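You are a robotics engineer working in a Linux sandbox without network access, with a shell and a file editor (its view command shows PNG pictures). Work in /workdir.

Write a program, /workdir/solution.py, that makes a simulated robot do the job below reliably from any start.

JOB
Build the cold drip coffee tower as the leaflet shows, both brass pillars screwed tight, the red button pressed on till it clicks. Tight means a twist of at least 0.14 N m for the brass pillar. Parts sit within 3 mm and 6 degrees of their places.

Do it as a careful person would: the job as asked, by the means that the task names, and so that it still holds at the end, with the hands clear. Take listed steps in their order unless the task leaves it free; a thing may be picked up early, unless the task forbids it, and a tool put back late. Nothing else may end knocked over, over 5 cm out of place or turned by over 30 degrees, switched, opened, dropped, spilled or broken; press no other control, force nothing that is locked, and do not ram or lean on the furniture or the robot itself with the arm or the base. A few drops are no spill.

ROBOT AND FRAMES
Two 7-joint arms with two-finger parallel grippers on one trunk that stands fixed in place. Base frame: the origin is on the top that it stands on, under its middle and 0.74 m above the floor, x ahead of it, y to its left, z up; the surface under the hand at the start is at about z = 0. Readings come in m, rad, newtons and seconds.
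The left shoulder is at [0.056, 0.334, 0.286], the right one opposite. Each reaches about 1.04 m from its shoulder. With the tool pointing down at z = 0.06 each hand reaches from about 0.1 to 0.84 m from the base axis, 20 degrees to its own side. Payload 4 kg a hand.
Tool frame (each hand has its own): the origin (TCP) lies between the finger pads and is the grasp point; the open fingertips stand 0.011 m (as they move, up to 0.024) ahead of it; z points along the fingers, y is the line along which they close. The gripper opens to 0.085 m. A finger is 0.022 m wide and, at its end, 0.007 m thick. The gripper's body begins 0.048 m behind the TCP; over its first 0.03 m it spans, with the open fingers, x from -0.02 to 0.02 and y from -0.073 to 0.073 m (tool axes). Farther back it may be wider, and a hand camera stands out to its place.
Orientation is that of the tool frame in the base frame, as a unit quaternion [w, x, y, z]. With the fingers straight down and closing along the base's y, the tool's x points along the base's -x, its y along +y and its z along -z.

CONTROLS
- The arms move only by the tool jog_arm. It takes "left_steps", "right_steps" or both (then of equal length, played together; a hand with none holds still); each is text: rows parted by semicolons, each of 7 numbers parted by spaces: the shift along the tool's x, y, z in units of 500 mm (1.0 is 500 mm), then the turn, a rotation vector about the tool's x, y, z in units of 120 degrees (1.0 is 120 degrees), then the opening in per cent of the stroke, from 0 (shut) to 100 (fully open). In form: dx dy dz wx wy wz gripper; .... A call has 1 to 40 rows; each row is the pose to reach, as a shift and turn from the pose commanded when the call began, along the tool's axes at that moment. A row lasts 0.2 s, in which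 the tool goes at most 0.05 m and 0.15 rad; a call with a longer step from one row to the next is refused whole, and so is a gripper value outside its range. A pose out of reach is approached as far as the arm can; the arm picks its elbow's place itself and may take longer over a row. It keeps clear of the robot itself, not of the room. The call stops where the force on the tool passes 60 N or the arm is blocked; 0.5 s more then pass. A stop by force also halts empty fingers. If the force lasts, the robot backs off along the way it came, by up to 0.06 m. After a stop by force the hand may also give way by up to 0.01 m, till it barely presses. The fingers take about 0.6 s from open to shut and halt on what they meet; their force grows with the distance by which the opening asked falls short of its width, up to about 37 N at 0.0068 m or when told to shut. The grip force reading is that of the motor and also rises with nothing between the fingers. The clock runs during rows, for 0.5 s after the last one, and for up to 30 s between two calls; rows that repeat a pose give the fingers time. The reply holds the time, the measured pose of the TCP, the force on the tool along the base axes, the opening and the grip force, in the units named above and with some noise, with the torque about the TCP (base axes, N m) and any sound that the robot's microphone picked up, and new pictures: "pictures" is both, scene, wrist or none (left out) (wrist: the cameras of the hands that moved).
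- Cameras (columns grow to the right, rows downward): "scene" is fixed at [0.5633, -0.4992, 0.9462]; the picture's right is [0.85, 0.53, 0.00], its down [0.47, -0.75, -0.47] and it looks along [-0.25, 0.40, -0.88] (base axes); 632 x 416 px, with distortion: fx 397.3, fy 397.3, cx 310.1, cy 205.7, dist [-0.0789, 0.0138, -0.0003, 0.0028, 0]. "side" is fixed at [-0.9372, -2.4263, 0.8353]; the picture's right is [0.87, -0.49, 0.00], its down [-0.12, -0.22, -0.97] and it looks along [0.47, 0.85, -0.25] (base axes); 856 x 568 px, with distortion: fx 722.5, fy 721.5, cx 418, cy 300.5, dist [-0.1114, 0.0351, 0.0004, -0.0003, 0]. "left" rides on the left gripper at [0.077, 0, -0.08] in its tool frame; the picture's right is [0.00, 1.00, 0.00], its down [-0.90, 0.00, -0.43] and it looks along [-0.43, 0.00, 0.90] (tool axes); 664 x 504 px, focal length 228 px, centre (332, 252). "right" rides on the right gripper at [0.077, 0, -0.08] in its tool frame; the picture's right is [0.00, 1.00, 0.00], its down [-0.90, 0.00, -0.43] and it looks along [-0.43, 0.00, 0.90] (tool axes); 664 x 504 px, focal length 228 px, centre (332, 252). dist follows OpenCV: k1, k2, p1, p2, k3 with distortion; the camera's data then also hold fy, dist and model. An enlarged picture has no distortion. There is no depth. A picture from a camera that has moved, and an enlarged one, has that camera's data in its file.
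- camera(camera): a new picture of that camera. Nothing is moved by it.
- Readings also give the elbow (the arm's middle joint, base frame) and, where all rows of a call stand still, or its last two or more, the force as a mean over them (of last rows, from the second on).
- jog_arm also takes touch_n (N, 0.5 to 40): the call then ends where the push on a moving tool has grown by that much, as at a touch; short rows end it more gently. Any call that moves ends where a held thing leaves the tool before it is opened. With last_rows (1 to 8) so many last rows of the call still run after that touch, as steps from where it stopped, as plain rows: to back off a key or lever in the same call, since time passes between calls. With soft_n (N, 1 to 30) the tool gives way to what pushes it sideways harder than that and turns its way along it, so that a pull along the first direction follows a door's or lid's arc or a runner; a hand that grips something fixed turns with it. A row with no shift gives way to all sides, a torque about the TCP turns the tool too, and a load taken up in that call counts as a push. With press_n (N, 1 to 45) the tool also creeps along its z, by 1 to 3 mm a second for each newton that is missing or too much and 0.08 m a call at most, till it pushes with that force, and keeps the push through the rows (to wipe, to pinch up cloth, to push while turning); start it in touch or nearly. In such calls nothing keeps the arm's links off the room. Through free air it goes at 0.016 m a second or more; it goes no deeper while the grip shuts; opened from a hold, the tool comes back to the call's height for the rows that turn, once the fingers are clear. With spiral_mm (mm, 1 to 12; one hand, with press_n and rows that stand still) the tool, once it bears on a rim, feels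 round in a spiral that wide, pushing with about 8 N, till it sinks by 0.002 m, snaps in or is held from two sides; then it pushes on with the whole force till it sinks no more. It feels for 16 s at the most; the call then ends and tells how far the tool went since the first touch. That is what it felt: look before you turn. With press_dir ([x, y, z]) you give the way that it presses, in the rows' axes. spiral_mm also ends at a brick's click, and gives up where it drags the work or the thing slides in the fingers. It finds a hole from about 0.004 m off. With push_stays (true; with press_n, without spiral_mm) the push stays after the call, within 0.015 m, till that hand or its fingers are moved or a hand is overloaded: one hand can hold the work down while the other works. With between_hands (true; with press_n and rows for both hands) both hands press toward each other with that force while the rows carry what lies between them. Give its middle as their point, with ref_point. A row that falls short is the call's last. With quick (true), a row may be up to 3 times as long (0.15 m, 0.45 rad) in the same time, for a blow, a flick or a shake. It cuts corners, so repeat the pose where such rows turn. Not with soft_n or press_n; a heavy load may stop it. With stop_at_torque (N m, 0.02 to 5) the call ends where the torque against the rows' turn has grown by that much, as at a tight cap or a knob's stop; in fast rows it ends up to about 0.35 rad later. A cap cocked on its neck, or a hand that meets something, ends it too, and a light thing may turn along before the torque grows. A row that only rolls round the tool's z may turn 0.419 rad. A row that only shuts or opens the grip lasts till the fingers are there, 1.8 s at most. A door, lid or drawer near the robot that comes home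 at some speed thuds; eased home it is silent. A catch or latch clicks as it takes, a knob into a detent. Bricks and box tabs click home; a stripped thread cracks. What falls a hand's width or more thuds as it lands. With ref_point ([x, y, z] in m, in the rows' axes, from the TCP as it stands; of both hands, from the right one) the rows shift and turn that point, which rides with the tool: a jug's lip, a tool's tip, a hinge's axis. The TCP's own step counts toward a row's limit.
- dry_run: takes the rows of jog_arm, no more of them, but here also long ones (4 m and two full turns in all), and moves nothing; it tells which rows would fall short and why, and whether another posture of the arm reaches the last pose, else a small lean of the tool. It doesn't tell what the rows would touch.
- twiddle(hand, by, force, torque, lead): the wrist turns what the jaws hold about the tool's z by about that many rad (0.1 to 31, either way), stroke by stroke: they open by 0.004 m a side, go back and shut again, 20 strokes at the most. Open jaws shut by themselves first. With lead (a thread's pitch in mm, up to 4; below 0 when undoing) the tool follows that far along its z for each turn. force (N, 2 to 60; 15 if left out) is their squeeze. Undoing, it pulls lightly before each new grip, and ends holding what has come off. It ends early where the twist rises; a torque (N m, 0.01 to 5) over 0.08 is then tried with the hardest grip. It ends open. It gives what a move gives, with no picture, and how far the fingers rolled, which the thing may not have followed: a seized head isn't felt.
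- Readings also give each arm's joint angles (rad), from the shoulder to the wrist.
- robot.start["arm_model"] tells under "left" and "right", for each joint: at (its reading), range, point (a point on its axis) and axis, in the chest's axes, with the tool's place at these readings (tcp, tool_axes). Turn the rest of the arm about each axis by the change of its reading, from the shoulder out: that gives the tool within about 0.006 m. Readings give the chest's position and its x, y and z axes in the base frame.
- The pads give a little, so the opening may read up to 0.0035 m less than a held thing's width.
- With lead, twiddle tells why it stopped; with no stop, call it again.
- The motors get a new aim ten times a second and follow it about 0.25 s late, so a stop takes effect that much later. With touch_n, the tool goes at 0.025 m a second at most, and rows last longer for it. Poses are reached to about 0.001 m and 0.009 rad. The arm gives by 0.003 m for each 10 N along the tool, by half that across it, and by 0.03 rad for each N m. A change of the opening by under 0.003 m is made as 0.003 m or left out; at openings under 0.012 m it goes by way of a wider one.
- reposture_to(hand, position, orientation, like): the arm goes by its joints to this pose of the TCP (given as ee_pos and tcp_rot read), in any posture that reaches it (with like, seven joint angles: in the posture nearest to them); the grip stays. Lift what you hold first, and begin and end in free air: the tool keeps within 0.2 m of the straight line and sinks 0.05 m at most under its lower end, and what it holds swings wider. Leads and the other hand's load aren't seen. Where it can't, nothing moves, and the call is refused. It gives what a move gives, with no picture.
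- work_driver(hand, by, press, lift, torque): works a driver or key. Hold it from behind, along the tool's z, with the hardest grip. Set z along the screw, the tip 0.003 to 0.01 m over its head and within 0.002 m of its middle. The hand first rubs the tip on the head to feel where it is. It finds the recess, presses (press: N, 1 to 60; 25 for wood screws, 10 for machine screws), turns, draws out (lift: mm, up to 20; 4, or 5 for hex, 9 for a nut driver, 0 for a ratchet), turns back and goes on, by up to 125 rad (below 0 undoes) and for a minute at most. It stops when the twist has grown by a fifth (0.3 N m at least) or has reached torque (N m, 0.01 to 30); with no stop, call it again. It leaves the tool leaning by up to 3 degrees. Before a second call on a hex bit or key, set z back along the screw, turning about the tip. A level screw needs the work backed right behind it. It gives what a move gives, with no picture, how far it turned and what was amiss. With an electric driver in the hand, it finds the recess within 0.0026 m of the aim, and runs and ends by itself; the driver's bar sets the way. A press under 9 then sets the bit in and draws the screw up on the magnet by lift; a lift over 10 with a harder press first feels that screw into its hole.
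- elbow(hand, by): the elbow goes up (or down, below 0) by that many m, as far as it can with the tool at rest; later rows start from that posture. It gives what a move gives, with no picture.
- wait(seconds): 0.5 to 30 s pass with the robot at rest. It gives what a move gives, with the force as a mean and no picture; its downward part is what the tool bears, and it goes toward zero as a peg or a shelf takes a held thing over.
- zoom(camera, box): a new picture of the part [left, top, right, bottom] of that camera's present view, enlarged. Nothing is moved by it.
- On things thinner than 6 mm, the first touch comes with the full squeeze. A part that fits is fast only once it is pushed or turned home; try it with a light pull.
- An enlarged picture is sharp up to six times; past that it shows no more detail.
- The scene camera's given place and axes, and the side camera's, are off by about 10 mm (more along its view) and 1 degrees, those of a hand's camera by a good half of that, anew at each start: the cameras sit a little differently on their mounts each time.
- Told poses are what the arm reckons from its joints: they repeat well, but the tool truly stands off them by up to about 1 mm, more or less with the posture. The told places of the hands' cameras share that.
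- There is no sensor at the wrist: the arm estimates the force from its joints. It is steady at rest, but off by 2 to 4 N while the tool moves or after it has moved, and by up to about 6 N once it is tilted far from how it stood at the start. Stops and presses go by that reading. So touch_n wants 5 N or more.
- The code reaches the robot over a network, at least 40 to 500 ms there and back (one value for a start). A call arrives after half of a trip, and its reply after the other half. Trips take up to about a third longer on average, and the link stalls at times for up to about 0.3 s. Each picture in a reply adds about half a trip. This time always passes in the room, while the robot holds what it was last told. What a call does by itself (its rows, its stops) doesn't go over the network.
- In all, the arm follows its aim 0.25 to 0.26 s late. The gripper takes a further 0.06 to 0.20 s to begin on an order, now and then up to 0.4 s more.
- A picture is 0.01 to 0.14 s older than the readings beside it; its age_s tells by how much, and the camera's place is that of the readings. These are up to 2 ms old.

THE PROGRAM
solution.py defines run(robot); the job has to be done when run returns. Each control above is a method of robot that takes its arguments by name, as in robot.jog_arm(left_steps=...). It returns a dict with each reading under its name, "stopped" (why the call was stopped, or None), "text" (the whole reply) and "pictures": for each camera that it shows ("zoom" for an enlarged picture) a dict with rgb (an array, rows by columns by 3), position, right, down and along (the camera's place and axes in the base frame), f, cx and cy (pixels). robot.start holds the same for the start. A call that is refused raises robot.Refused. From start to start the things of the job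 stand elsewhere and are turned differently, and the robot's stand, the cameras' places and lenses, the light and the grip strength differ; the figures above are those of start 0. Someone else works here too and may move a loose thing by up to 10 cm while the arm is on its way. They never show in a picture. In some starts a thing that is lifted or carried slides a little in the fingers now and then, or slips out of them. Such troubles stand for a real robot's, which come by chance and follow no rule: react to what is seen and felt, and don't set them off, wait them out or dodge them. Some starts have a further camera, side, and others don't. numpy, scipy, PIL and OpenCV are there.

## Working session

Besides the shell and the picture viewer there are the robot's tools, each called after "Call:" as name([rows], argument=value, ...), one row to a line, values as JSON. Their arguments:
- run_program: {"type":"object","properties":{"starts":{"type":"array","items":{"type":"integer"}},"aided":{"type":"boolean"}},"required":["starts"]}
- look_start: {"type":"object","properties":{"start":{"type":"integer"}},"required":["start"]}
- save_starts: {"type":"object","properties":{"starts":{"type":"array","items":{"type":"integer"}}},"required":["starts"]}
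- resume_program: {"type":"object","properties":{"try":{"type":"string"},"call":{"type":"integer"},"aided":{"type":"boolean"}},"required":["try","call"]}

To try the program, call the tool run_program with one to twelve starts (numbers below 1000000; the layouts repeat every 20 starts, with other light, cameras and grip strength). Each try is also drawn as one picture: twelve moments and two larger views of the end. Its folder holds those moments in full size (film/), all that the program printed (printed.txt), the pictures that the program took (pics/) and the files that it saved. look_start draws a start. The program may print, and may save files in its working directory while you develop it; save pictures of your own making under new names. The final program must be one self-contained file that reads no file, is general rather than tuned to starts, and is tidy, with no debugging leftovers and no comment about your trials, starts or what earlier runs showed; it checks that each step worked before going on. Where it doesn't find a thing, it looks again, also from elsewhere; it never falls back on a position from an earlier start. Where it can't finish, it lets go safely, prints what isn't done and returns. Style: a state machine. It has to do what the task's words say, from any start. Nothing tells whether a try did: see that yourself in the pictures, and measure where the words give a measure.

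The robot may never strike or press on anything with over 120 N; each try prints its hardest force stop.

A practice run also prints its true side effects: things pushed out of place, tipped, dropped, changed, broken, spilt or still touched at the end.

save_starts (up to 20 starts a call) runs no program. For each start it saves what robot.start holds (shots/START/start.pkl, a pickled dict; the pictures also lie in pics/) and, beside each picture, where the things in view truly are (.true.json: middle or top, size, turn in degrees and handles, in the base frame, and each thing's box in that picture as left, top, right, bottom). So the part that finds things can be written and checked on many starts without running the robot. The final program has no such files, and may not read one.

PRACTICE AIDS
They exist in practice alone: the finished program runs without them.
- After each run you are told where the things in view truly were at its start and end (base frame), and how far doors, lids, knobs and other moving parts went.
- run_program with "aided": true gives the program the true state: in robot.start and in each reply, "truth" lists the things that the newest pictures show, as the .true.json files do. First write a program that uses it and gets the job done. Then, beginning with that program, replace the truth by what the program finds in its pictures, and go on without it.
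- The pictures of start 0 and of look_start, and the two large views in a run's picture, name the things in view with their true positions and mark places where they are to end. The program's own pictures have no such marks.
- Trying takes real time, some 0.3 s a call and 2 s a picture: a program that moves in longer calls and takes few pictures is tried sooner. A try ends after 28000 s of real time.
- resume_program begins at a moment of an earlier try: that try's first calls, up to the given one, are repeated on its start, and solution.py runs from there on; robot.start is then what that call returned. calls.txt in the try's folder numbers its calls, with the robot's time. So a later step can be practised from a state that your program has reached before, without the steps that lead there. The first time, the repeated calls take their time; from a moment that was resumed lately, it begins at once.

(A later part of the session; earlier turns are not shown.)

```bash
cd /workdir; cat runs/029_start101/log.txt | head -150; ls runs/029_start101 | head -50
```

```text
calibrate  right #0 t0 real0 cpu0 mb96
survey  right #6 t4.7 real16 cpu2 mb133
  #20 t20.7 elbow {'hand': 'left', 'by': 0.013054353051569212} p[442.7 156.3 310.3] F[0.5, 0.5, 0.2] w85.2 g0.1 
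  search leaflet 0.65 leaflet[480.   -0.1 126.9] lean[-49.6  -0. ] yaw 0.0 [1s]
  search mat 0.68 mat[ 285.6 -266.    -0.7] lean[0. 0.] yaw -0.1 [1s]
  search mat 0.54 mat[266.5 272.6  -0.6] lean[0. 0.] yaw -3.1 [1s]
  search base 0.62 base[234.4   1.2  -1.7] lean[0. 0.] yaw 120.6 [5s]
  search deck 0.70 deck[349.8 323.2  14.8] lean[0. 0.] yaw 86.9 [5s]
  search deck 0.64 deck[259.7 328.2  14.4] lean[0. 0.] yaw 86.8 [5s]
  search coaster 0.66 coaster[185.6 171.6  14. ] lean[0. 0.] [2s]
  search tank 0.76 tank[  93.5 -430.3   -0.8] lean[0. 0.] [2s]
  search collar 0.88 collar[ 360.2 -161.4    7. ] lean[0. 0.] [2s]
  search chamber 0.60 chamber[  23.2 -112.3   -0.8] lean[0. 0.] [4s]
  search spreader 0.91 spreader[ 457.5 -287.3   -0.3] lean[0. 0.] [3s]
  search seat 0.57 seat[ 348.5 -319.7    6.9] lean[0. 0.] [4s]
  search pillar 0.54 pillar[344.8 148.    6.9] lean[0. 0.] [6s]
  search pillar 0.49 pillar[347.7 203.4   6.8] lean[0. 0.] [6s]
  search filter 0.50 filter[ 284.9 -240.7    6.1] lean[0. 0.] [4s]
  search finial 0.76 finial[347.9 -63.9  -1.2] lean[0. 0.] [3s]
  search finial 0.66 finial[296.5 214.9   5.9] lean[0. 0.] [4s]
  search button 0.72 button[ 466.9 -393.9   -1. ] lean[0. 0.] [2s]
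  search lid 0.47 lid[ 160.7 -332.9    6.4] lean[-15.5  -1.2] [7s]
  search stand 0.41 stand[ 314.9 -388.2    6.9] lean[0. 0.] [5s]
  search carafe 0.47 carafe[ 366.7 -407.1    7. ] lean[0. 0.] [9s]
  search ring 0.72 ring[ 287.5 -324.3    7. ] lean[0. 0.] [4s]
== approach coaster right #28 t27.0 real174 cpu42 mb299
  #30 t66.3 elbow {'hand': 'left', 'by': 0.02558950469002652} p[234.6 229.5 185.2] F[-0.5, 0.4, -0.9] w85.2 g0.0 
  #32 t72.8 elbow {'hand': 'left', 'by': 0.05758881849322317} p[413.8 475.3 339.4] F[-0.1, 0.2, 0.5] w85.2 g0.0 
  plan right yaw -60 open 82 q [ 0.8   0.67 -0.7   1.62  0.4   0.92  0.49]
locate coaster right #35 t93.2 real288 cpu49 mb299
  fit#37 refind coaster[185.4 171.9  16. ] lean[0. 0.] d[-0.2  0.3 -0. ] tool-d[ 0.4 -0.   0.1] ev[0.84]
  near 0.84 coaster[185.4 171.9  16. ] lean[0. 0.]
  fit#37 refind coaster[185.5 171.8  25. ] lean[ 0. -0.] d[ 0.1 -0.1  0. ] tool-d[-0.1 -0.  -0.1] ev[0.84]
pick coaster right #37 t93.2 real293 cpu49 mb299
  fit#39 measure_part coaster[185.3 172.1  16. ] lean[0. 0.] d[-0.1  0.1 -0. ] tool-d[ 0.2 -0.1  0. ] ev[0.81]
  #41 t99.3 jog_arm {'touch_n': 12} p[184.5 171.8  38.7] F[1.4, 1.1, 0.9] w82.0 g0.0 
  grip 56.8
carry coaster right #43 t102.4 real308 cpu49 mb299
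  load#44 coaster[185.6 171.9  56.1] lean[ 0.1 -0.1] tool-d[-0.  0.  0.] 0.2:[0.66] -0.9:[0.56]
  yaw -100 q [ 0.08  0.26 -1.06  2.19  0.3   0.7   0.07] grip 56.8
align coaster right #46 t117.0 real345 cpu50 mb299
  load#47 coaster[223.6 -57.9 155.3] lean[-0.2 -0.1] tool-d[0. 0. 0.] 0.3:[0.72] -0.6:[0.7]
  fit#48 track_tower base[234.3   2.2  -1.5] lean[0. 0.] yaw 120.7 d[-0.1  1.   0.1] tool-d[ 1.  -0.3  0. ] ev[0.62]
  fit#49 measure_mate base[234.    1.7  -1.5] lean[0. 0.] yaw 120.7 d[-0.3 -0.5  0. ] tool-d[-0.6 -0.2 -0.1] ev[0.7]
  #51 t125.1 jog_arm {'touch_n': 7.0} p[233.8   1.8  50.6] F[2.6, 0.1, 1.3] w56.8 g21.4 
  fit#53 side_view base[234.7   1.1   0. ] lean[0. 0.] yaw 120.7 d[ 0.5 -1.1  1.6] tool-d[-0.8  0.7 -1.7] ev[0.45]
  load#53 coaster[233.9   1.3  26.2] lean[ 0.2 -0.4] tool-d[-0.1  0.2  0.5] -0.5:[0.61, 0.52] -0.9:[0.62, 0.52] 2.0:[0.38, 0.49] -0.6:[0.58, 0.52]
insert coaster right #53 t125.1 real373 cpu51 mb299
  #54 t127.0 jog_arm {'touch_n': 12} p[234.2   2.2  46. ] F[2.8, 1.4, 1.2] w56.8 g21.9 
  #55 t128.8 jog_arm {'touch_n': 7.0} p[234.1   2.2  42.3] F[3.2, 0.7, -0.1] w56.8 g21.6 stopped in row 5 (right hand): TOUCH
  RESULT coaster off [ 0.4 -0.2  1.4]
release coaster right #55 t128.8 real380 cpu51 mb299
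verify coaster right #57 t132.0 real384 cpu51 mb299
  fit#60 side_view base[234.7   1.    0. ] lean[0. 0.] yaw 120.7 d[ 0.4 -1.3  1.6] tool-d[-0.9  0.6 -1.7] ev[0.48]
  fit#60 inspect coaster[234.2   0.5  15.4] lean[-0.6 -0.2] d[ 0.2 -1.2 -1.1] tool-d[-1.3  0.4  0.9] ev[0.83, 0.68]
== approach carafe right #60 t133.3 real391 cpu51 mb299
  #61 t135.5 elbow {'hand': 'right', 'by': 0.012162571113275567} p[234.   2. 157.] F[1.1, 1.4, -1.0] w85.2 g0.0 
  plan right yaw 160 open 80 q [-0.37  0.25 -0.14  2.14  0.05  0.75 -0.15]
locate carafe right #62 t140.5 real400 cpu52 mb299
  fit#64 refind carafe[ 366.5 -405.7    8.1] lean[0. 0.] d[-0.2  1.3  0.1] tool-d[-0.6 -1.2 -0.1] ev[0.55]
  near 0.55 carafe[ 366.5 -405.7    8.1] lean[0. 0.]
  fit#64 refind carafe[ 368.9 -405.8   64. ] lean[ 0. -0.] d[ 2.5 -0.1 -0.1] tool-d[ 2.4 -0.7  0.1] ev[0.25]
pick carafe right #64 t140.5 real404 cpu53 mb299
  fit#66 measure_part carafe[ 366.8 -405.5    8. ] lean[0. 0.] d[0.3 0.2 0. ] tool-d[ 0.2 -0.3 -0. ] ev[0.56]
  #68 t146.8 jog_arm {'touch_n': 12} p[ 366.2 -405.5   43.6] F[3.3, 0.8, 1.5] w80.4 g0.0 
  grip 55.6
carry carafe right #70 t149.9 real419 cpu53 mb299
  load#71 carafe[ 367.2 -405.1   47.8] lean[ 0. -0.] tool-d[-0. -0. -0.] -0.2:[0.41] -0.5:[0.39] -7.8:[0.11] -18.3:[0.06]
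  yaw -100 q [ 0.39  0.26 -0.78  2.06  0.24  0.91  0.1 ] grip 55.6
align carafe right #72 t154.9 real432 cpu54 mb299
  load#73 carafe[222.6 -58.3 154.1] lean[-0.1  0.1] tool-d[-0. -0. -0.] -0.1:[0.49] -0.5:[0.47] -7.8:[0.15] -18.4:[0.15]
  fit#74 track_tower base[234.4   1.9  -1.1] lean[0. 0.] yaw 120.6 d[ 0.1 -0.4  0.5] tool-d[-0.3  0.2 -0.5] ev[0.67]
  fit#75 measure_mate coaster[234.5   1.5  16.9] lean[0. 0.] d[ 0.1  1.4 -0. ] tool-d[ 1.4 -0.1  0. ] ev[0.84]
  #77 t162.7 jog_arm {'touch_n': 7.0} p[233.9   0.8  70.1] F[1.9, -2.0, -0.9] w55.6 g21.3 
  fit#79 side_view base[234.6   1.    0.1] lean[0. 0.] yaw 120.6 d[ 0.2 -0.9  1.1] tool-d[-0.8  0.4 -1.1] ev[0.43]
  load#79 carafe[234.1   0.5  33. ] lean[-0.   0.3] tool-d[-0.6  0.1  1. ] -1.0:[0.4, 0.43] -1.1:[0.41, 0.43] 0.8:[0.25, 0.42] -1.1:[0.42, 0.42] -11.0:[0.26, 0.1] -19.3:[0.22, 0.15]
insert carafe right #79 t162.7 real458 cpu55 mb299
  #80 t164.8 jog_arm {'touch_n': 12} p[235.    1.5  66.6] F[1.8, 0.9, 0.2] w55.6 g20.9 
  #81 t166.8 jog_arm {'touch_n': 7.0} p[234.7   2.   59.7] F[1.1, -1.1, 1.4] w55.6 g21.0 stopped in row 6 (right hand): TOUCH
  RESULT carafe off [ 0.3  0.5 -0.5]
release carafe right #81 t166.8 real465 cpu55 mb299
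verify carafe right #83 t169.7 real471 cpu55 mb299
  fit#86 side_view base[234.6   0.9   0.1] lean[0. 0.] yaw 120.6 d[ 0.2 -0.9  1.1] tool-d[-0.9  0.4 -1.1] ev[0.47]
  fit#86 inspect carafe[235.3   1.6  22.2] lean[-0.1  0.2] d[ 0.8  0.1 -0.9] tool-d[0.2 0.7 0.9] ev[0.54, 0.44]
== approach collar right #86 t170.8 real476 cpu55 mb299
  plan right yaw -150 open 70 q [ 0.16  0.33 -0.43  2.05  0.19  0.79 -0.18]
locate collar right #87 t175.2 real482 cpu56 mb299
  fit#89 refind collar[ 359.8 -160.3    8. ] lean[0. 0.] d[-0.5  1.1 -0. ] tool-d[ 0.2 -1.2  0. ] ev[0.89]
  near 0.89 collar[ 359.8 -160.2    8.1] lean[0. 0.]
  fit#89 refind collar[ 357.5 -161.    22.1] lean[ 0. -0.] d[-2.3 -0.8  0.1] tool-d[-2.3 -0.5 -0.1] ev[0.45]
pick collar right #89 t175.2 real486 cpu56 mb299
  fit#91 measure_part collar[ 359.9 -159.8    7.9] lean[0. 0.] d[ 0.1  0.4 -0.1] tool-d[ 0.3 -0.3  0.1] ev[0.83]
  #94 t181.1 jog_arm {'touch_n': 12} p[ 359.7 -160.2   35.3] F[2.0, 1.2, 0.4] w70.0 g0.1 
  grip 43.6
carry collar right #96 t184.5 real500 cpu56 mb299
  load#97 collar[ 359.6 -159.5   48.1] lean[ 0. -0.] tool-d[-0. -0. -0.] -0.5:[0.57] -1.4:[0.59]
  yaw -110 q [ 0.44  0.27 -0.74  2.08  0.23  0.87 -0.08] grip 43.6
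align collar right #98 t188.5 real510 cpu57 mb299
  load#99 collar[214.4 -54.3 155.2] lean[ 0.3 -0. ] tool-d[ 0. -0.  0.] -0.0:[0.52] -0.7:[0.51]
  fit#100 track_tower base[234.2   1.7  -0.7] lean[0. 0.] yaw 120.6 d[-0.2 -0.2  0.4] tool-d[-0.2 -0.1 -0.4] ev[0.69]
  fit#101 measure_mate carafe[234.9   2.2  23.5] lean[0. 0.] d[-0.2  0.7 -0. ] tool-d[ 0.6 -0.4  0. ] ev[0.71]
  #104 t195.2 jog_arm {'touch_n': 7.0} p[235.4   1.4 115.4] F[4.2, 1.2, -1.3] w43.6 g8.6 
  fit#106 side_view base[234.6   0.8  -0.1] lean[0. 0.] yaw 120.6 d[ 0.4 -0.8  0.6] tool-d[-0.7  0.7 -0.6] ev[0.48]
  load#106 collar[235.6   1.5  86.6] lean[-0.5 -0.3] tool-d[-0.2 -0.   1.1] -1.1:[0.56, 0.55] -1.2:[0.57, 0.55] 3.3:[0.49, 0.14] -1.1:[0.55, 0.56]
insert collar right #106 t195.2 real540 cpu57 mb299
  #107 t197.0 jog_arm {'touch_n': 12} p[234.9   2.2 110.6] F[3.2, 1.0, -1.1] w43.6 g9.1 
  #108 t199.3 jog_arm {'touch_n': 7.0} p[235.3   3.3  99.4] F[1.9, 0.9, 3.8] w44.0 g8.7 
  RESULT collar off [ 0.4  1.1 -2.1]
release collar right #108 t199.3 real549 cpu57 mb299
verify collar right #110 t202.3 real557 cpu57 mb299
  fit#113 side_view base[234.6   1.1   0. ] lean[0. 0.] yaw 120.6 d[ 0.4 -0.5  0.7] tool-d[-0.4  0.6 -0.7] ev[0.45]
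  fit#113 inspect collar[235.2   2.6  73.2] lean[ 0.1 -1.2] d[0.3 0.5 0.6] tool-d[ 0.5  0.1 -0.6] ev[0.8, 0.67]
== approach lower deck right #113 t203.6 real563 cpu57 mb299
  #115 t214.1 elbow {'hand': 'left', 'by': 0.06582747294822278} p[503.5 275.2 340.4] F[0.9, 0.3, 0.3] w85.2 g0.0 
  #118 t231.1 elbow {'hand': 'left', 'by': 0.017731765372310693} p[503.2 276.3 340.1] F[0.0, 0.5, 0.0] w85.2 g0.0 
  plan right yaw -93 open 84 q [ 1.02  0.97 -0.62  0.95  0.52  1.22 -0.01]
locate lower deck right #119 t233.9 real603 cpu58 mb299
  fit#121 refind deck[258.7 327.7  16.1] lean[0. 0.] yaw 86.9 d[-1.  -0.4  0.1] tool-d[-0.5 -1.  -0.1] ev[0.78]
  near 0.78 deck[258.7 327.8  16.1] lean[0. 0.] yaw 86.9
pick lower deck right #121 t233.9 real607 cpu59 mb299
  fit#123 measure_part deck[258.6 328.   16.1] lean[0. 0.] yaw 86.9 d[-0.   0.3  0.1] tool-d[ 0.3 -0.  -0.1] ev[0.78]
  #125 t239.3 jog_arm {'touch_n': 12} p[258.  327.8  33.4] F[3.5, 2.1, 1.7] w85.2 g0.1 
  grip 60.0
carry lower deck right #127 t242.4 real621 cpu59 mb299
  load#128 deck[258.7 328.3  55.8] lean[0.  0.2] yaw 86.9 tool-d[ 0. -0.  0.] 0.0:[0.77] -0.4:[0.77] -8.2:[0.21]
  yaw -60 q [ 0.16  0.57 -1.    1.84  0.44  0.94  0.78] grip 60.0
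align lower deck right #130 t254.3 real647 cpu59 mb299
  load#131 deck[301.3   6.1 157.9] lean[ 0.5 -0.3] yaw 120.5 tool-d[-0.7  0.4  4.6] -0.1:[0.24] -4.6:[0.73] -5.4:[0.73] SLID
  fit#132 track_tower base[234.3   1.7  -0.6] lean[0. 0.] yaw 120.6 d[0.1 0.  0.1] tool-d[ 0.   0.1 -0.1] ev[0.46]
  fit#133 measure_mate base[234.3   1.3  -0.4] lean[0. 0.] yaw 120.6 d[ 0.  -0.4  0.1] tool-d[-0.3 -0.2 -0.2] ev[0.0]
  fit#134 measure_mate base[233.9   1.8  -0.5] lean[0. 0.] yaw 120.6 d[-0.4  0.1  0.1] tool-d[ 0.3 -0.3 -0. ] ev[0.67]
  #136 t258.9 jog_arm {'touch_n': 7.0} p[233.4   1.1 150.9] F[3.2, 1.4, -1.0] w60.0 g21.6 
  fit#138 side_view base[234.9   1.    0.4] lean[0. 0.] yaw 120.6 d[ 0.6 -0.7  0.9] tool-d[-0.8  0.2 -1.1] ev[0.42]
  load#138 deck[234.2   0.7 127.3] lean[-0.3 -0.2] yaw 120.6 tool-d[-1.2 -0.   0.7] -0.9:[0.66, 0.65] -0.9:[0.65, 0.63] -0.9:[0.66, 0.65] -0.9:[0.66, 0.65] -0.9:[0.66, 0.65]
insert lower deck right #138 t258.9 real667 cpu60 mb299
  #139 t260.8 jog_arm {'touch_n': 12} p[233.4   2.3 147.5] F[1.9, 2.5, -0.8] w60.0 g21.6 
  #140 t264.5 jog_arm {'touch_n': 7.0} p[234.    2.5 123.2] F[1.4, 0.0, 1.6] w60.0 g21.6 stopped in row 15 (right hand): TOUCH
  RESULT lower deck off [0.5 0.4 0.1]
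release lower deck right #140 t264.5 real678 cpu60 mb299
verify lower deck right #142 t266.7 real681 cpu60 mb299
  fit#145 side_view base[234.9   1.1   0.3] lean[0. 0.] yaw 120.6 d[ 0.6 -0.7  0.9] tool-d[-0.8  0.2 -1. ] ev[0.36]
  fit#145 inspect deck[234.3   1.7  99.4] lean[-0.2  0. ] yaw 121.0 d[ 0.3  0.1 -0.2] tool-d[-0.1  0.3  0.1] ev[0.65, 0.49]
== approach first pillar right #145 t268.0 real687 cpu60 mb299
  #146 t270.5 elbow {'hand': 'right', 'by': 0.02572394089709573} p[233.7   1.8 157.7] F[3.2, 1.1, 0.9] w85.2 g0.0 
  plan left yaw -130 open 42 q [ 0.05  0.36 -0.66  2.07  0.31  0.81 -1.77]
locate first pillar left #148 t281.0 real704 cpu61 mb299
  fit#150 refind pillar[344.5 146.9   8. ] lean[0. 0.] d[-0.3 -1.1  0. ] tool-d[-1.   0.5 -0. ] ev[0.65]
  near 0.65 pillar[344.5 146.8   7.9] lean[0. 0.]
  fit#150 refind pillar[344.8 147.1  94.9] lean[ 0. -0.] d[ 0.3  0.2 -0.1] tool-d[0.4 0.  0.1] ev[0.32]
pick first pillar left #150 t281.0 real708 cpu61 mb299
calls.pkl
calls.txt
f037_refind_coaster1.jpg
f037_refind_coaster2.jpg
f039_measure_part_coaster3.jpg
f044_load_coaster.jpg
f047_load_coaster.jpg
f048_track_tower_base4.jpg
f049_measure_mate_base5.jpg
f053_load_coaster.jpg
f053_side_view_base6.jpg
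f060_inspect_coaster8.jpg
f060_side_view_base7.jpg
f064_refind_carafe10.jpg
f064_refind_carafe9.jpg
f066_measure_part_carafe11.jpg
f071_load_carafe.jpg
f073_load_carafe.jpg
f074_track_tower_base12.jpg
f075_measure_mate_coaster13.jpg
f079_load_carafe.jpg
f079_side_view_base14.jpg
f086_inspect_carafe16.jpg
f086_side_view_base15.jpg
f089_refind_collar17.jpg
f089_refind_collar18.jpg
f091_measure_part_collar19.jpg
f097_load_collar.jpg
f099_load_collar.jpg
f100_track_tower_base20.jpg
f101_measure_mate_carafe21.jpg
f106_load_collar.jpg
f106_side_view_base22.jpg
f113_inspect_collar24.jpg
f113_side_view_base23.jpg
f121_refind_deck25.jpg
f123_measure_part_deck26.jpg
f128_load_deck.jpg
f131_load_deck.jpg
f132_track_tower_base27.jpg
f133_measure_mate_base28.jpg
f134_measure_mate_base29.jpg
f138_load_deck.jpg
f138_side_view_base30.jpg
f145_inspect_deck32.jpg
f145_side_view_base31.jpg
f150_refind_pillar33.jpg
f150_refind_pillar34.jpg
f152_measure_part_pillar35.jpg
f157_load_pillar.jpg
```

```bash
cd /workdir; cat src/m_job.py
```

```text
# ------------------------------------------------------------ state machine

TRIES_A_STEP = 14
TIGHT = 0.2


class State(enum.Enum):
    (CALIBRATE, SURVEY, CHOOSE, SEARCH, APPROACH, LOCATE, PICK, CARRY, SET_DOWN, ALIGN, INSERT, SCREW, CLICK, RELEASE,
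     VERIFY, RECOVER, FINISH, DONE) = range(18)


FASTENING = {"pillar": State.SCREW, "button": State.CLICK}


class Goal(enum.Enum):
    """Where a grip can bring a part, and how little that is worth."""
    TOWER, STANDING, LYING = 0, 0.7, 3


class Builder:
    """Builds the tower. Each state is the method of its name, which returns the next state."""

    def __init__(self, robot):
        self.robot, self.scene = robot, Scene()
        self.arms = right, left = Arm(robot, "right"), Arm(robot, "left")
        right.other, left.other = left, right
        self.lookout = Lookout(self.arms, self.scene)
        self.arm, self.step, self.tries, self.fastened, self.misses = right, None, 0, False, []
        self.part = self.plan = self.seat = self.placing = self.gate = None

    def run(self):
        """Goes from state to state. Each going back counts as a try of the step in hand."""
        state = State.CALIBRATE
        while state is not State.DONE:
            try:
                following = getattr(self, state.name.lower())()
            except (Trouble, ValueError, self.robot.Refused) as trouble:
                print(f"{self.step.name if self.step else 'start'}, {state.name.lower()}: {trouble}")
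                if state in (State.APPROACH, State.PICK) and self.plan and not self.arm.load:
                    self.misses.append((self.arm, self.plan))
                following = State.DONE if state is State.FINISH else State.RECOVER if self.step else state
            self.tries += following.value <= state.value
            state = State.FINISH if self.tries > TRIES_A_STEP and following is not State.DONE else following

    # ........................................................ getting the part

    def calibrate(self):
        """Learns the hands' cameras and lifts the hands clear of all."""
        for arm in self.arms:
            arm.calibrate_camera()
            arm.go(arm.aim.lifted(max(0, 0.34 - arm.aim.p[2])))
        return State.SURVEY

    def survey(self):
        """Looks over the whole table, and once more from elsewhere if something doesn't show."""
        missing = self.lookout.survey()
        if "base" in missing:
            self.tries += 4
            raise Trouble("the base is not to be seen")
        return State.SURVEY if set(missing) - {"leaflet", "ring"} and not self.tries else State.CHOOSE

    def choose(self):
        """Takes up the leaflet's next step."""
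        scene = self.scene
        step = next((step for step in STEPS if step.name not in scene.tower), None)
        if step is None:
            return State.FINISH
        if step is not self.step:
            self.step, self.tries, self.fastened, self.misses = step, 0, False, []
        self.seat = scene.seated(step, scene.spots(step))
        if scene.lost_at is not None or not scene.parts(step.kind):
            return State.SEARCH
        self.part = min(scene.parts(step.kind), key=lambda part: norm(part.middle - self.seat.p))
        return State.APPROACH

    def search(self):
        """Looks for the part, whose place is not known."""
        thing = self.lookout.find_anew(self.step.kind, self.part)
        if not thing:
            self.tries += 3
            raise Trouble("it is nowhere to be seen")
        self.scene.add(thing)
        self.part = self.scene.loose[-1]
        return State.APPROACH

    def approach(self):
        """Chooses the arm and the grip, best one that can also put the part in place, and brings the hand over it."""
        self.plan = None
        for arm in self.arms:
            self.scene.room(arm).raise_elbow()
        stances = [Stance(lean, along) for lean in LEANS for along in ((0,) if self.part.shape.round else OFF_CENTRE)]
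        ways = [(self.effort(*way), way) for way in itertools.product(self.arms, stances, Goal)]
        for arm, stance, goal in best_first(ways, len(ways)):
            if self.can_take(arm, stance, goal) and self.reach_over(arm, stance):
                return State.LOCATE
        self.tries += 3
        raise Trouble("neither hand can get at it")

    def locate(self):
        """Looks from close by where the part and its neighbours are now."""
        return State.APPROACH if self.lookout.recheck(self.arm, self.part) else State.PICK

    def pick(self):
        """Closes the fingers on the part and lifts it, unless it only waits to be fastened."""
        arm, part, grip = self.arm, self.part, GRIPS[self.part.kind]
        arm.go(drawn_back(part.pose * self.plan.hold, part.top + 0.012))
        if not self.lookout.measure_part(arm, part) and self.tries < TRIES_A_STEP / 2:
            raise Trouble("it doesn't show from just before the fingers")
        grasp = part.pose * self.plan.hold
        grasp = grasp.lifted(max(0, MM - self.scene.room(arm).headroom(grasp, grip.width * MM)))
        arm.settle(drawn_back(grasp, part.top + 0.008))
        if arm.jog(arm.line(arm.aim, grasp, 0.005), touch_n=12):
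            if norm(arm.pose.p - grasp.p) > 0.004:
                raise Trouble("the fingers met something on their way")
            arm.go(arm.aim.lifted(0.002))
        arm.grip((grip.width - grip.squeeze) * MM)
        held, self.part = arm.pose.inverse() * part.pose, self.scene.take(part)
        if not -4.5 < arm.opening / MM - grip.width < 2 or not arm.holding:
            self.scene.lost_at = part.middle
            raise Trouble(f"the fingers closed to {arm.opening / MM:.0f} mm, not on it")
        arm.load, arm.slid = self.part.at(held.moved(-EY * held.apply(UP * grip.tips * MM)[1])), 0.0
        if part.kind in FASTENING and norm(part.pose.p - self.seat.p) < 0.01 and part.pose.tilt < 0.15:
            arm.lower(arm.aim.p[2] - 0.003)
            return FASTENING[part.kind]
        arm.go(arm.aim.lifted(FIRST_LIFT), step=0.015)
        return State.CARRY

    # ..................................................... putting it in place

    def carry(self):
        """Brings the part over the tower, a little aside so that the camera sees where it is to go."""
        arm, lookout = self.arm, self.lookout
        lookout.measure_load(arm)
        self.seat = self.scene.seated(self.step, self.scene.spots(self.step))
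        rows = self.way_to_tower() or lookout.park(arm.other, arm.pose.p) and self.way_to_tower()
        if not rows:
            self.misses.append((arm, self.plan))
            return State.SET_DOWN
        arm.travel(rows)
        lookout.watch(arm.other, np.mean(self.scene.spots(self.step), axis=0))
        return State.ALIGN

    def set_down(self):
        """Stands or lays the part on a free place of the table, or else puts it back, to take it anew."""
        arm, room = self.arm, self.scene.room(self.arm)
        places = [place for goal in (Goal.STANDING, Goal.LYING) for place in self.places(arm, arm.load, goal)]
        for place in (*places, self.part.pose):
            hands = placings(room, arm.load, place)
            found = room.route([(hand.lifted(0.02 + arm.slack), arm.opening, [hand]) for hand in hands])
            if found:
                place = hands[found[0]] * arm.load.pose
                arm.travel(found[1])
                self.lookout.measure_load(arm)
                hand = place * arm.load.pose.inverse()
                arm.settle(hand.lifted(arm.aim.p[2] - hand.p[2]))
                arm.lower(hand.p[2] - 0.003)
                self.scene.add(self.part.at(place))
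                self.let_go(TRAVEL_HEIGHT)
                return State.CHOOSE
        raise Trouble("the hand finds no way to put it down")

    def align(self):
        """Measures the mates, brings the part just over them and measures how it sits in the fingers."""
        arm, step, lookout = self.arm, self.step, self.lookout
        lookout.measure_load(arm)
        if lookout.track_tower(arm):
            return State.CARRY
        self.seat = self.scene.seated(step, [lookout.measure_mate(arm, mate) for mate in step.mates])
        self.gate = self.seat.lifted(step.guided * MM)
        if step.gate:
            self.gate = Pose(lookout.measure_mate(arm, step.gate) - UP * LID_BORE, self.seat.R)
        hover = self.hand_for(self.gate).lifted(0.008)
        arm.settle(hover.lifted(max(0, arm.aim.p[2] - hover.p[2])), ROW_SHIFT)
        if arm.lower(hover.p[2], 0.005):
            arm.go(arm.aim.lifted(0.008))
        lookout.measure_load(arm, from_side=True)
        return State.INSERT

    def insert(self):
        """Lowers the part into its place until it bears, and feels for the way in where it bears too soon."""
        arm, step = self.arm, self.step
        arm.settle(self.hand_for(self.gate).lifted(0.003), touch_n=12)
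        arm.heard = ""
        if step.gate:
            self.feed(self.gate.lifted(-0.008), 0)
            arm.settle(self.hand_for(self.seat).lifted((step.guided + 3) * MM), 0.003)
        end = self.seat.lifted(step.short * MM)
        lacking = self.lowest_tips() - finger_tips(self.hand_for(end), arm.opening)
        if lacking < 0:
            self.feed(end, min(0.004 + max(0, arm.slid), -lacking))
        elif arm.lower(self.hand_for(end).p[2] + lacking):
            raise Trouble("it met the chamber's rim")
        return FASTENING.get(step.kind, State.RELEASE)

    def screw(self):
        """Turns the pillar down its stud until it is tight. A leaning hand can't, and takes it anew."""
        arm = self.arm
        arm.load = None
        for _ in range(5 if angle_between(arm.pose.axis, -UP) < 0.12 else 0):
            stop = arm.command(self.robot.twiddle, hand=arm.side, by=31, force=20, torque=TIGHT, lead=1.5)
            arm.asked, self.fastened = arm.opening, "torque asked" in (stop or "")
            if self.fastened or arm.opening < 0.01 or arm.pose.p[2] < (self.seat * self.plan.hold).p[2] - 0.006:
                break
        return State.RELEASE

    def click(self):
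        """Presses the button onto the rod until it has snapped on."""
        for push in (12, 22, 32):
            if "snap" not in self.arm.heard:
                self.arm.lower(self.arm.aim.p[2] - 0.006 - 0.0003 * push, touch=push)
        self.fastened |= "snap" in self.arm.heard
        return State.RELEASE

    def release(self):
        """Opens the fingers and draws the hand up and away."""
        self.let_go(max(self.scene.top, self.part.at(self.seat).top) + 0.02)
        return State.VERIFY

    def verify(self):
        """Sees whether the part sits where it should; in doubt, again from another side."""
        arm, part = self.arm, self.part.at(self.seat)
        arm.grip(FULL_OPENING)
        for widely in (False, True):
            if widely:
                self.lookout.hover(arm, part.middle, (60, -60, 120, -120, 0))
            seen, sure = self.lookout.inspect(arm, part, widely)
            if sure > 0.15 and sits(seen, part, self.scene.platform) and self.fastened == (part.kind in FASTENING):
                self.scene.tower[self.step.name] = part.at(settled(seen, part))
                return State.CHOOSE
        if sure > 0.2:
            self.scene.loose.append(seen)
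        else:
            self.scene.lost_at = part.middle
        raise Trouble("it isn't firmly in its place yet")

    # ....................................................... mishaps, the end

    def recover(self):
        """Draws the hand back, with the part if it still has it. A part that won't go in is taken anew."""
        arm = self.arm
        if arm.load and arm.holding:
            arm.go(arm.aim.lifted(np.clip(self.scene.top + 0.04 - arm.held.bottom, 0, 0.05)), step=0.01)
            return State.SET_DOWN if self.tries % 3 == 2 and arm.load.kind != "rod" else State.CARRY
        if arm.load and norm((arm.held.pose.p - self.seat.p)[:2]) < 0.015:
            return State.RELEASE
        if arm.load:
            self.scene.lost_at, arm.load = arm.held.middle, None
        arm.grip(max(arm.opening, GRIPS[self.step.kind].width * MM + LET_GO))
        arm.go(drawn_back(arm.aim, TRAVEL_HEIGHT))
        return State.CHOOSE

    def finish(self):
        """Tells what is left undone, puts down what a hand still holds and clears the hands."""
        left = [step.name for step in STEPS if step.name not in self.scene.tower]
        print("Not done: " + ", ".join(left) if left else "The tower is built.")
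        if self.arm.load:
            try:
                self.set_down()
            except Trouble:
                self.arm.lower(0.025, 0.005)
                self.let_go(TRAVEL_HEIGHT)
        for arm in self.arms:
            self.lookout.park(arm)
        return State.DONE

    # ................................................................ helpers

    def effort(self, arm, stance, goal):
        """What speaks against a way of taking the part: an odd stance, a lesser goal, the far arm, earlier misses."""
        missed = sum(0.2 + 0.3 * (plan.stance == stance) for tried, plan in self.misses if tried is arm)
        inward = (self.seat.p - self.part.middle) @ arm.outward
        return abs(stance.lean) + 25 * abs(stance.along) + goal.value + 0.55 * inward + missed

    def places(self, arm, load, goal):
        """The poses in which the part, held as that load, would be at a goal."""
        if goal is Goal.TOWER:
            return [self.seat]
        free = free_places(self.scene, arm, self.part)
        if goal is Goal.STANDING:
            return [upright(place) for place in free if load.kind != "rod"]
        return [laid_down(load, place) for place in free if self.part.pose.tilt > ON_ITS_SIDE and load.shape.round]

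    def can_take(self, arm, stance, goal):
        """Whether the hand, in that stance, could take the part and bring it to the goal."""
        room = self.scene.room(arm, self.part, alone=True)
        plans = grips(room, self.part, stance, self.misses)
        if not plans:
            return False
        load, floor = Thing(self.step.kind, plans[0].hold.inverse()), self.lowest_tips() * (goal is Goal.TOWER)
        return (any(placings(room, load, place, floor) for place in self.places(arm, load, goal)[:2])
                and self.way_to_part(arm, plans, alone=True))

    def reach_over(self, arm, stance):
        """Brings the hand over the part, if a way is free once the other hand watches the tower or is parked."""
        scene, lookout = self.scene, self.lookout
        for make_way, spot in ((lookout.watch, np.mean(scene.spots(self.step), axis=0)), (lookout.park, self.part.middle)):
            make_way(arm.other, spot)
            plans = grips(scene.room(arm, self.part), self.part, stance, self.misses)
            found = self.way_to_part(arm, plans)
            if found:
                self.arm, self.plan = arm, plans[found[0]]
                arm.travel(found[1], self.plan.opening)
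                return True
        return False

    def way_to_part(self, arm, plans, alone=False):
        goals = [(lookout_over(self.part, plan.hold), plan.opening, [grasp, grasp.lifted(FIRST_LIFT)])
                 for plan in plans for grasp in [self.part.pose * plan.hold]]
        return self.scene.room(arm, alone=alone).route(goals)

    def way_to_tower(self):
        """Chooses how the hand is to stand at the part's place. Returns the rows that lead near it, if any do."""
        arm, room, goals = self.arm, self.scene.room(self.arm), []
        for hand in placings(room, arm.load, self.seat, self.lowest_tips()):
            over = hand.lifted(self.scene.top + 0.01 + arm.slack - min(self.seat.p[2], hand_corners(hand, 0)[:, 2].min()))
            ahead, beside = unit(np.cross(over.R[:, 1], UP)), over.R[:, 1]
            plain = self.part.shape.round and over.R[2, 0] < 0.85
            asides = [0.06 * ahead] if plain else [0.03 * ahead + side * beside for side in (0.06, -0.06)]
            goals += [(over.moved(aside), arm.opening, [over, hand]) for aside in asides
                      if room.gap(over.moved(aside), arm.opening, arm.load) > 0.008]
        found = room.route(goals)
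        if found:
            self.placing = goals[found[0]][2][-1] * arm.load.pose
        return found and found[1]

    def hand_for(self, place):
        """The pose of the hand that has its load at a place, turned about its axis as was planned."""
        spin = wrap(self.placing.yaw - place.yaw)
        if not self.part.shape.round:
            spin = np.pi * round(spin / np.pi)
        return place.turned(UP * spin) * self.arm.load.pose.inverse()

    def lowest_tips(self):
        """How low the finger tips may go: they don't fit into the chamber with the filter."""
        return self.scene.tower["chamber"].top + 1.5 * MM if self.step.kind == "filter" else 0.0

    def feed(self, place, beyond):
        """Lowers the load to a place, or up to so much farther until it bears. Where it bears too soon, and not
        because it has slid in the fingers, the hand feels for the way in."""
        def early():
            return arm.pose.p[2] - self.hand_for(place).p[2] - 0.2 * abs(arm.slid)

        arm = self.arm
        for _ in range(2):
            if not arm.lower(self.hand_for(place).p[2] - beyond) or early() < 1.5 * MM:
                return
            self.lookout.measure_load(arm)
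            if early() < 1.5 * MM:
                return
            arm.jog([arm.aim] * 3, press_n=10, spiral_mm=3, press_dir=[float(x) for x in -arm.aim.R[2]])
            if early() < 3.5 * MM:
                return
        raise Trouble(f"it stays {early() / MM:.0f} mm above its place")

    def let_go(self, height):
        """Opens the fingers a little and lifts the hand until all of it is above a height."""
        arm = self.arm
        arm.load = None
        arm.grip(GRIPS[self.step.kind].width * MM + LET_GO)
        arm.go(arm.aim.lifted(max(0, height - hand_corners(arm.aim, arm.opening)[:, 2].min())), step=0.02)


def sits(seen, meant, platform):
    """Whether a part is seen in the place that is meant for it, over its mate or on the tower's axis."""
    aside = min(norm((seen.middle - other.middle)[:2]) for other in (meant, platform))
    above = (seen.middle - meant.middle)[2]
    return (aside < (2.2 if seen.kind == "coaster" else 3) * MM and seen.pose.tilt < 0.09
            and -5 * MM < above < (5 if seen.kind == "rod" else 2.7) * MM)


def settled(seen, meant):
    """The pose to note for a part in its place: as it is seen where it has play, else as it is meant."""
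    if seen.kind in ("pillar", "finial"):
        return meant.pose
    return Pose([*seen.pose.p[:2], meant.pose.p[2]], seen.pose.R if seen.kind == "rod" else meant.pose.R)


def run(robot):
    Builder(robot).run()
```

```bash
cd /workdir; cat src/i_steps.py src/j_scene.py src/k_plans.py
```

```text
# ------------------------------------------------------------ leaflet's steps

class Grip(NamedTuple):
    """Where a part is taken, in mm: the heights between which the fingers hold it, and its width there.
    They are asked to close by the squeeze more."""
    tips: float
    top: float
    width: float
    squeeze: float = 8

    @property
    def span(self):
        """How far (m) the part can slide in the fingers before it leaves them."""
        return (self.top - self.tips + 3) * MM


GRIPS = {
    "coaster": Grip(3.5, 9, 58), "carafe": Grip(16, 36, 56), "collar": Grip(6, 14, 46, 5), "deck": Grip(-2, 8, 60),
    "pillar": Grip(30, 66, 18), "chamber": Grip(22, 52, 42), "filter": Grip(35, 43, 12), "spreader": Grip(6, 13, 46),
    "finial": Grip(3, 14, 18), "seat": Grip(28, 39, 19.6), "rod": Grip(40, 83, 5.2), "stand": Grip(40, 83, 5.2),
    "tank": Grip(18, 46, 58), "lid": Grip(12, 20, 19.6), "button": Grip(4, 14, 16),
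}


class Mate(NamedTuple):
    """The spot that takes a part: on what an earlier step built, where on that (mm) and how far round it to look."""
    step: str
    x: float
    z: float
    radius: float

    @property
    def focus(self):
        return np.array([self.x, 0, self.z]) * MM, self.radius * MM


class Step(NamedTuple):
    """A part and its mates. In mm: how far below them it ends, over how much of that way it is guided,
    and how far short of its place it stands after a light push. A gate is a mate that it passes on its way."""
    name: str
    kind: str
    mates: tuple
    depth: float
    guided: float
    short: float = 0
    gate: Mate = None


STUDS = Mate("base", -SPAN, 121, 24), Mate("base", SPAN, 121, 24)
PINS = Mate("first pillar", 0, 87, 24), Mate("second pillar", 0, 87, 24)
CHAMBER_RIM = Mate("chamber", 0, 52, 26)
ROD_TIP = Mate("rod", 0, 85, 14)
STEPS = (
    Step("coaster", "coaster", (Mate("base", 0, 20.3, 38),), 2.3, 2.3),
    Step("carafe", "carafe", (Mate("coaster", 0, 9, 32),), 2.8, 2.8),
    Step("collar", "collar", (Mate("carafe", 0, 56, 26),), 6.8, 6.8),
    Step("lower deck", "deck", STUDS, 21, 21),
    Step("first pillar", "pillar", STUDS[:1], 13, 13, 4.5),
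    Step("second pillar", "pillar", STUDS[1:], 13, 13, 4.5),
    Step("chamber", "chamber", (Mate("lower deck", 0, 8, 45),), 14, 14),
    Step("filter", "filter", (CHAMBER_RIM,), 48, 48),
    Step("spreader", "spreader", (CHAMBER_RIM,), 6, 6),
    Step("upper deck", "deck", PINS, 20.2, 20.2),
    Step("first finial", "finial", PINS[:1], 12.2, 12.2),
    Step("second finial", "finial", PINS[1:], 12.2, 12.2),
    Step("seat", "seat", (Mate("upper deck", 0, 8, 45),), 22.2, 22.2),
    Step("rod", "rod", (Mate("seat", 0, 40, 18),), 28.5, 28.5),
    Step("tank", "tank", (Mate("seat", 0, 40, 32),), 13.8, 13.8),
    Step("lid", "lid", (Mate("tank", 0, 46, 33),), 7, 7, gate=ROD_TIP),
    Step("button", "button", (ROD_TIP,), 9, 9, 4.5),
)
LID_BORE = 6 * MM


# ----------------------------------------------------------------- the table

PLAIN, SURE, LIKELY = 0.56, 0.4, 0.25
SEARCH_ORDER = ("leaflet mat mat base deck deck coaster tank collar chamber spreader seat pillar pillar filter "
                "finial finial button lid stand carafe ring").split()


class Scene:
    """What is known of the table: the things that stay, the loose parts and the tower as far as it is built."""

    def __init__(self):
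        self.fixed, self.loose, self.tower, self.lost_at = [], [], {}, None
        self.low, self.high = np.array([-0.06, -0.6]), np.array([0.66, 0.62])

    def things(self, *without):
        return [thing for thing in (*self.fixed, *self.loose, *self.tower.values()) if thing not in without]

    def room(self, arm, *without, alone=False):
        """The room that an arm has; alone, the other arm is thought away."""
        return Room(arm, self.things(*without), self.high + 0.01, alone)

    def off_support(self, thing):
        """Whether a thing rests on something other than what its kind usually has under it."""
        return abs(support_height(self.fixed, thing.middle[None], thing.kind)[0] - thing.bottom) > 3.5 * MM

    def rest(self, thing):
        """Puts a thing that was measured a little off the table, a mat or its bars onto them."""
        if thing.pose.tilt < 0.04:
            thing.pose = upright(thing.pose.p, thing.pose.yaw)
        for kind in (thing.kind, "any"):
            off = support_height(self.fixed, thing.middle[None], kind)[0] - thing.bottom
            if abs(off) < 3.5 * MM and thing.kind in GRIPS:
                thing.pose = thing.pose.lifted(off)

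    def add(self, thing):
        self.rest(thing)
        for socket in [other for other in self.fixed if other.kind == "socket"]:
            if thing.kind == "rod" and thing.pose.tilt < 0.3 and norm(thing.pose.p - socket.pose.p) < 0.025:
                self.fixed.remove(socket)
                thing = Thing("stand", socket.pose)
        if thing.kind == "base":
            self.tower["base"] = thing
        else:
            (self.loose if thing.kind in GRIPS else self.fixed).append(thing)

    def parts(self, kind):
        """The loose parts of a kind; the stand is the rod in its socket."""
        return [thing for thing in self.loose if kind == ("rod" if thing.kind == "stand" else thing.kind)]

    def take(self, thing):
        """Takes a part off the table and returns it."""
        self.loose.remove(thing)
        if thing.kind != "stand":
            return thing
        self.fixed.append(Thing("socket", thing.pose))
        return Thing("rod", thing.pose)

    def relocate(self, thing, pose):
        """Notes a loose thing's new pose, turned about its axis as little as its shape allows."""
        if thing.shape.round:
            pose = Pose(pose.p, shortest_turn(thing.pose.axis, pose.axis) @ thing.pose.R)
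        else:
            pose = pose * upright((0, 0, 0), np.pi * (pose.R[:, 0] @ thing.pose.R[:, 0] < 0))
        thing.pose = pose
        self.rest(thing)

    def around(self, place, radius):
        """The corners of the piece of table round a place."""
        return np.maximum(place[:2] - radius, self.low), np.minimum(place[:2] + radius, self.high)

    @property
    def boards(self):
        return [thing for thing in self.tower.values() if not thing.shape.round]

    @property
    def platform(self):
        return self.boards[-1]

    @property
    def top(self):
        return max(thing.top for thing in self.tower.values())

    def move_tower(self, thing, pose):
        """Takes the whole tower along with one of its parts, which was seen at a new pose."""
        change = pose * thing.pose.inverse()
        for part in self.tower.values():
            part.pose = change * part.pose

    def spots(self, step):
        """Where the step's mates are."""
        return [self.tower[mate.step].pose.apply(mate.focus[0]) for mate in step.mates]

    def seated(self, step, spots):
        """The pose in which the step's part ends."""
        yaw = np.arctan2(*(spots[-1] - spots[0])[1::-1])
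        return upright(np.mean(spots, axis=0) - UP * step.depth * MM, yaw)


# --------------------------------------------------------- choosing the grips

LEANS = np.radians([0, -8, 8, -17, 17, -32, 32, 45, -55, -72, -90])
OFF_CENTRE = 0, -0.03, 0.03, -0.062, 0.062
LET_GO = 0.012
FIRST_LIFT = 0.04
ON_ITS_SIDE, ON_ITS_HEAD = 1.0, 2.4


class Stance(NamedTuple):
    """How the hand stands to a part: its lean from the part's axis, and how far along a board from its middle."""
    lean: float
    along: float


class Plan(NamedTuple):
    """How a part is to be taken: the hand's pose in the part's frame, its stance, and its opening on the way there."""
    hold: Pose
    stance: Stance
    opening: float


def hold_on(part, spin, lean):
    """The tool's pose in the frame of a part that it grips, spun about the part's axis and leaning from it.

    A part on its head is taken from its other end; a slim one by the middle of the tips, so that it can be laid down.
    """
    grip, axes, inverted = GRIPS[part.kind], tool_axes(spin, lean), part.pose.tilt > ON_ITS_HEAD
    aside = 0 if inverted and grip.width < 22 else np.clip(lean / 0.5, -1, 1) * 7 * MM
    past = np.interp(abs(lean), [0.8, np.pi / 2], [0, 6 * MM])
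    tips = np.array([aside, 0, finger_reach(grip.width * MM) - past])
    hold = Pose(UP * (grip.tips + 4.5 * abs(np.sin(lean))) * MM - axes @ tips, axes)
    return hold.turned(EX * np.pi * inverted, UP * (grip.tips + grip.top) / 2 * MM)


def bites(part, hold):
    """Whether enough of the part lies between the pads."""
    grip = GRIPS[part.kind]
    line = hold.local(UP * np.arange(max(grip.tips, 0) + 0.5, grip.top)[:, None] * MM)
    between = np.abs(line / MM - (0, 0, finger_reach(grip.width * MM) / MM - 18.5)) < (11.5, 2, 18.5)
    return between.all(axis=1).sum() >= min(10, len(line) * (0.3 if part.pose.tilt > ON_ITS_HEAD else 0.55))


def spins_of(part):
    """The turns about a part's axis that make no difference to it."""
    if not part.shape.round:
        return 0, np.pi
    return np.arctan2(part.pose.R[2, 1], part.pose.R[2, 0]) + np.radians(np.arange(0, 360, 10))


def drawn_back(pose, height):
    """The pose, drawn back along its fingers until their tips are at a height."""
    return pose.moved(backward(pose) * max(0, height + 0.025 - pose.p[2]))


def lookout_over(part, hold):
    """The pose from which the hand sees a part, and then goes straight to it."""
    return drawn_back(part.pose * hold, max(TRAVEL_HEIGHT, part.top + 0.03))


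def turning(arm, goal):
    """What it costs the arm to turn its hand to a pose: the turn itself, and nearness to the wrist's limit."""
    reach = goal.p - arm.chain.hand * goal.axis - arm.chain.shoulder
    yaw = Pose(R=shortest_turn(goal.axis, -UP) @ goal.R @ POINTING_DOWN).yaw
    wrist = wrap(yaw - np.arctan2(reach[1], reach[0]) - np.pi) * -arm.outward[1]
    return 0.4 * abs(wrist - arm.posture[6]) + 3 * max(0, abs(wrist) - 2.1)


def best_first(costed, count=24):
    return [each for _, each in sorted(costed, key=lambda pair: pair[0])[:count]]


def grips(room, part, stance, misses=()):
    """The ways to take the part that leave the hand room, the best first; those like an earlier miss come late."""
    def floor(pose):
        return hand_corners(pose, width)[:, 2].min() - MM

    arm, width, plans = room.arm, GRIPS[part.kind].width * MM, []
    for spin in spins_of(part):
        grasp = part.pose * hold_on(part, spin, stance.lean).moved(EX * stance.along)
        lifts = max(0, MM - room.headroom(grasp, width)) + np.arange(7) * MM if grasp.axis[2] < -0.5 else ()
        lift = next((up for up in lifts if room.gap(grasp.lifted(up), width, floor=floor(grasp) + up) > 0.002), None)
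        if lift is None:
            continue
        grasp = grasp.lifted(lift)
        hold = part.pose.inverse() * grasp
        if not bites(part, hold.moved(-EX * stance.along)) or not room.reaches(grasp):
            continue
        missed = sum(tried is arm and abs(plan.hold.R[:, 1] @ hold.R[:, 1]) > 0.9 for tried, plan in misses)
        way = [grasp, *arm.line(grasp, lookout_over(part, hold), 0.025)]
        for slack in (0.024, 0.012, 0.007):
            opening = min(width + slack, FULL_OPENING)
            gap = min(*(room.gap(grasp.lifted(up), width, floor=floor(grasp)) for up in (0, FIRST_LIFT / 2, FIRST_LIFT)),
                      *(room.gap(pose, opening, floor=floor(grasp)) for pose in way))
            if gap > 0.002 and room.headroom(grasp, opening) > 0:
                cost = turning(arm, grasp) + 150 * (0.024 - slack) + 300 * (lift - min(gap, 0.015)) + 5 * missed
                plans.append((cost, Plan(hold, stance, opening)))
                break
    return best_first(plans)


def placings(room, load, place, floor=0.0):
    """The poses of the hand, with a load at a place, that leave it room, the best first.

    The hand goes no lower than the floor.
    """
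    arm, width, found = room.arm, GRIPS[load.kind].width * MM, []
    for spin in spins_of(load.at(upright(place.p))):
        hand = place.turned(UP * spin) * load.pose.inverse()
        low = hand.lifted(max(0, floor - finger_tips(hand, width)))
        if low.axis[2] > 0.05 or room.headroom(low, width) < 0.5 * MM or not room.reaches(low):
            continue
        gap = min(room.gap(low.lifted(up), opening, floor=hand_corners(low, width)[:, 2].min() + 2 * MM)
                  for up in (0, 0.015, 0.03, 0.06) for opening in (width, width + LET_GO))
        if gap > 0.002:
            found.append((turning(arm, hand) - 400 * min(gap, 0.012), hand))
    return best_first(found)


def laid_down(load, place):
    """The pose in which a load lies on its side at a place, with the hand above it."""
    tilt = min(load.shape.fallen_tilts(), key=lambda tilt: abs(tilt - np.pi / 2))
    x, y, _ = load.pose.inverse().axis
    lying = load.at(Pose(R=turn(EY * tilt) @ turn(-UP * np.arctan2(y, x))))
    return lying.pose.moved(place - [*lying.middle[:2], lying.bottom - MM])


def free_places(scene, arm, part):
    """Level places far from other things, within the arm's reach and best within both arms', to put a part on."""
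    places = ground_grid((0.14, scene.low[1] + 0.1), scene.high - 0.08, 0.02).reshape(-1, 3)
    things = scene.things(part)
    solid = np.concatenate([thing.pose.apply(thing.shape.points)[:, :2] for thing in things if thing.kind != "mat"])
    room = cKDTree(solid).query(places[:, :2])[0] - part.shape.size
    for mat in (thing for thing in things if thing.kind == "mat"):
        room[np.abs(mat.shape.outside(mat.pose.local(places))) < part.shape.size + 0.01] = 0
    handy = [np.abs(norm((places - each.chain.shoulder)[:, :2]) - 0.47) < 0.16 for each in (arm, arm.other)]
    places[:, 2] = support_height(things, places, "part")
    cost = norm(places - part.middle) - 8 * np.minimum(room, 0.08) - 0.5 * handy[1]
    usable = (room > 0.03) & handy[0]
    return best_first(zip(cost[usable], places[usable]), 8)
```

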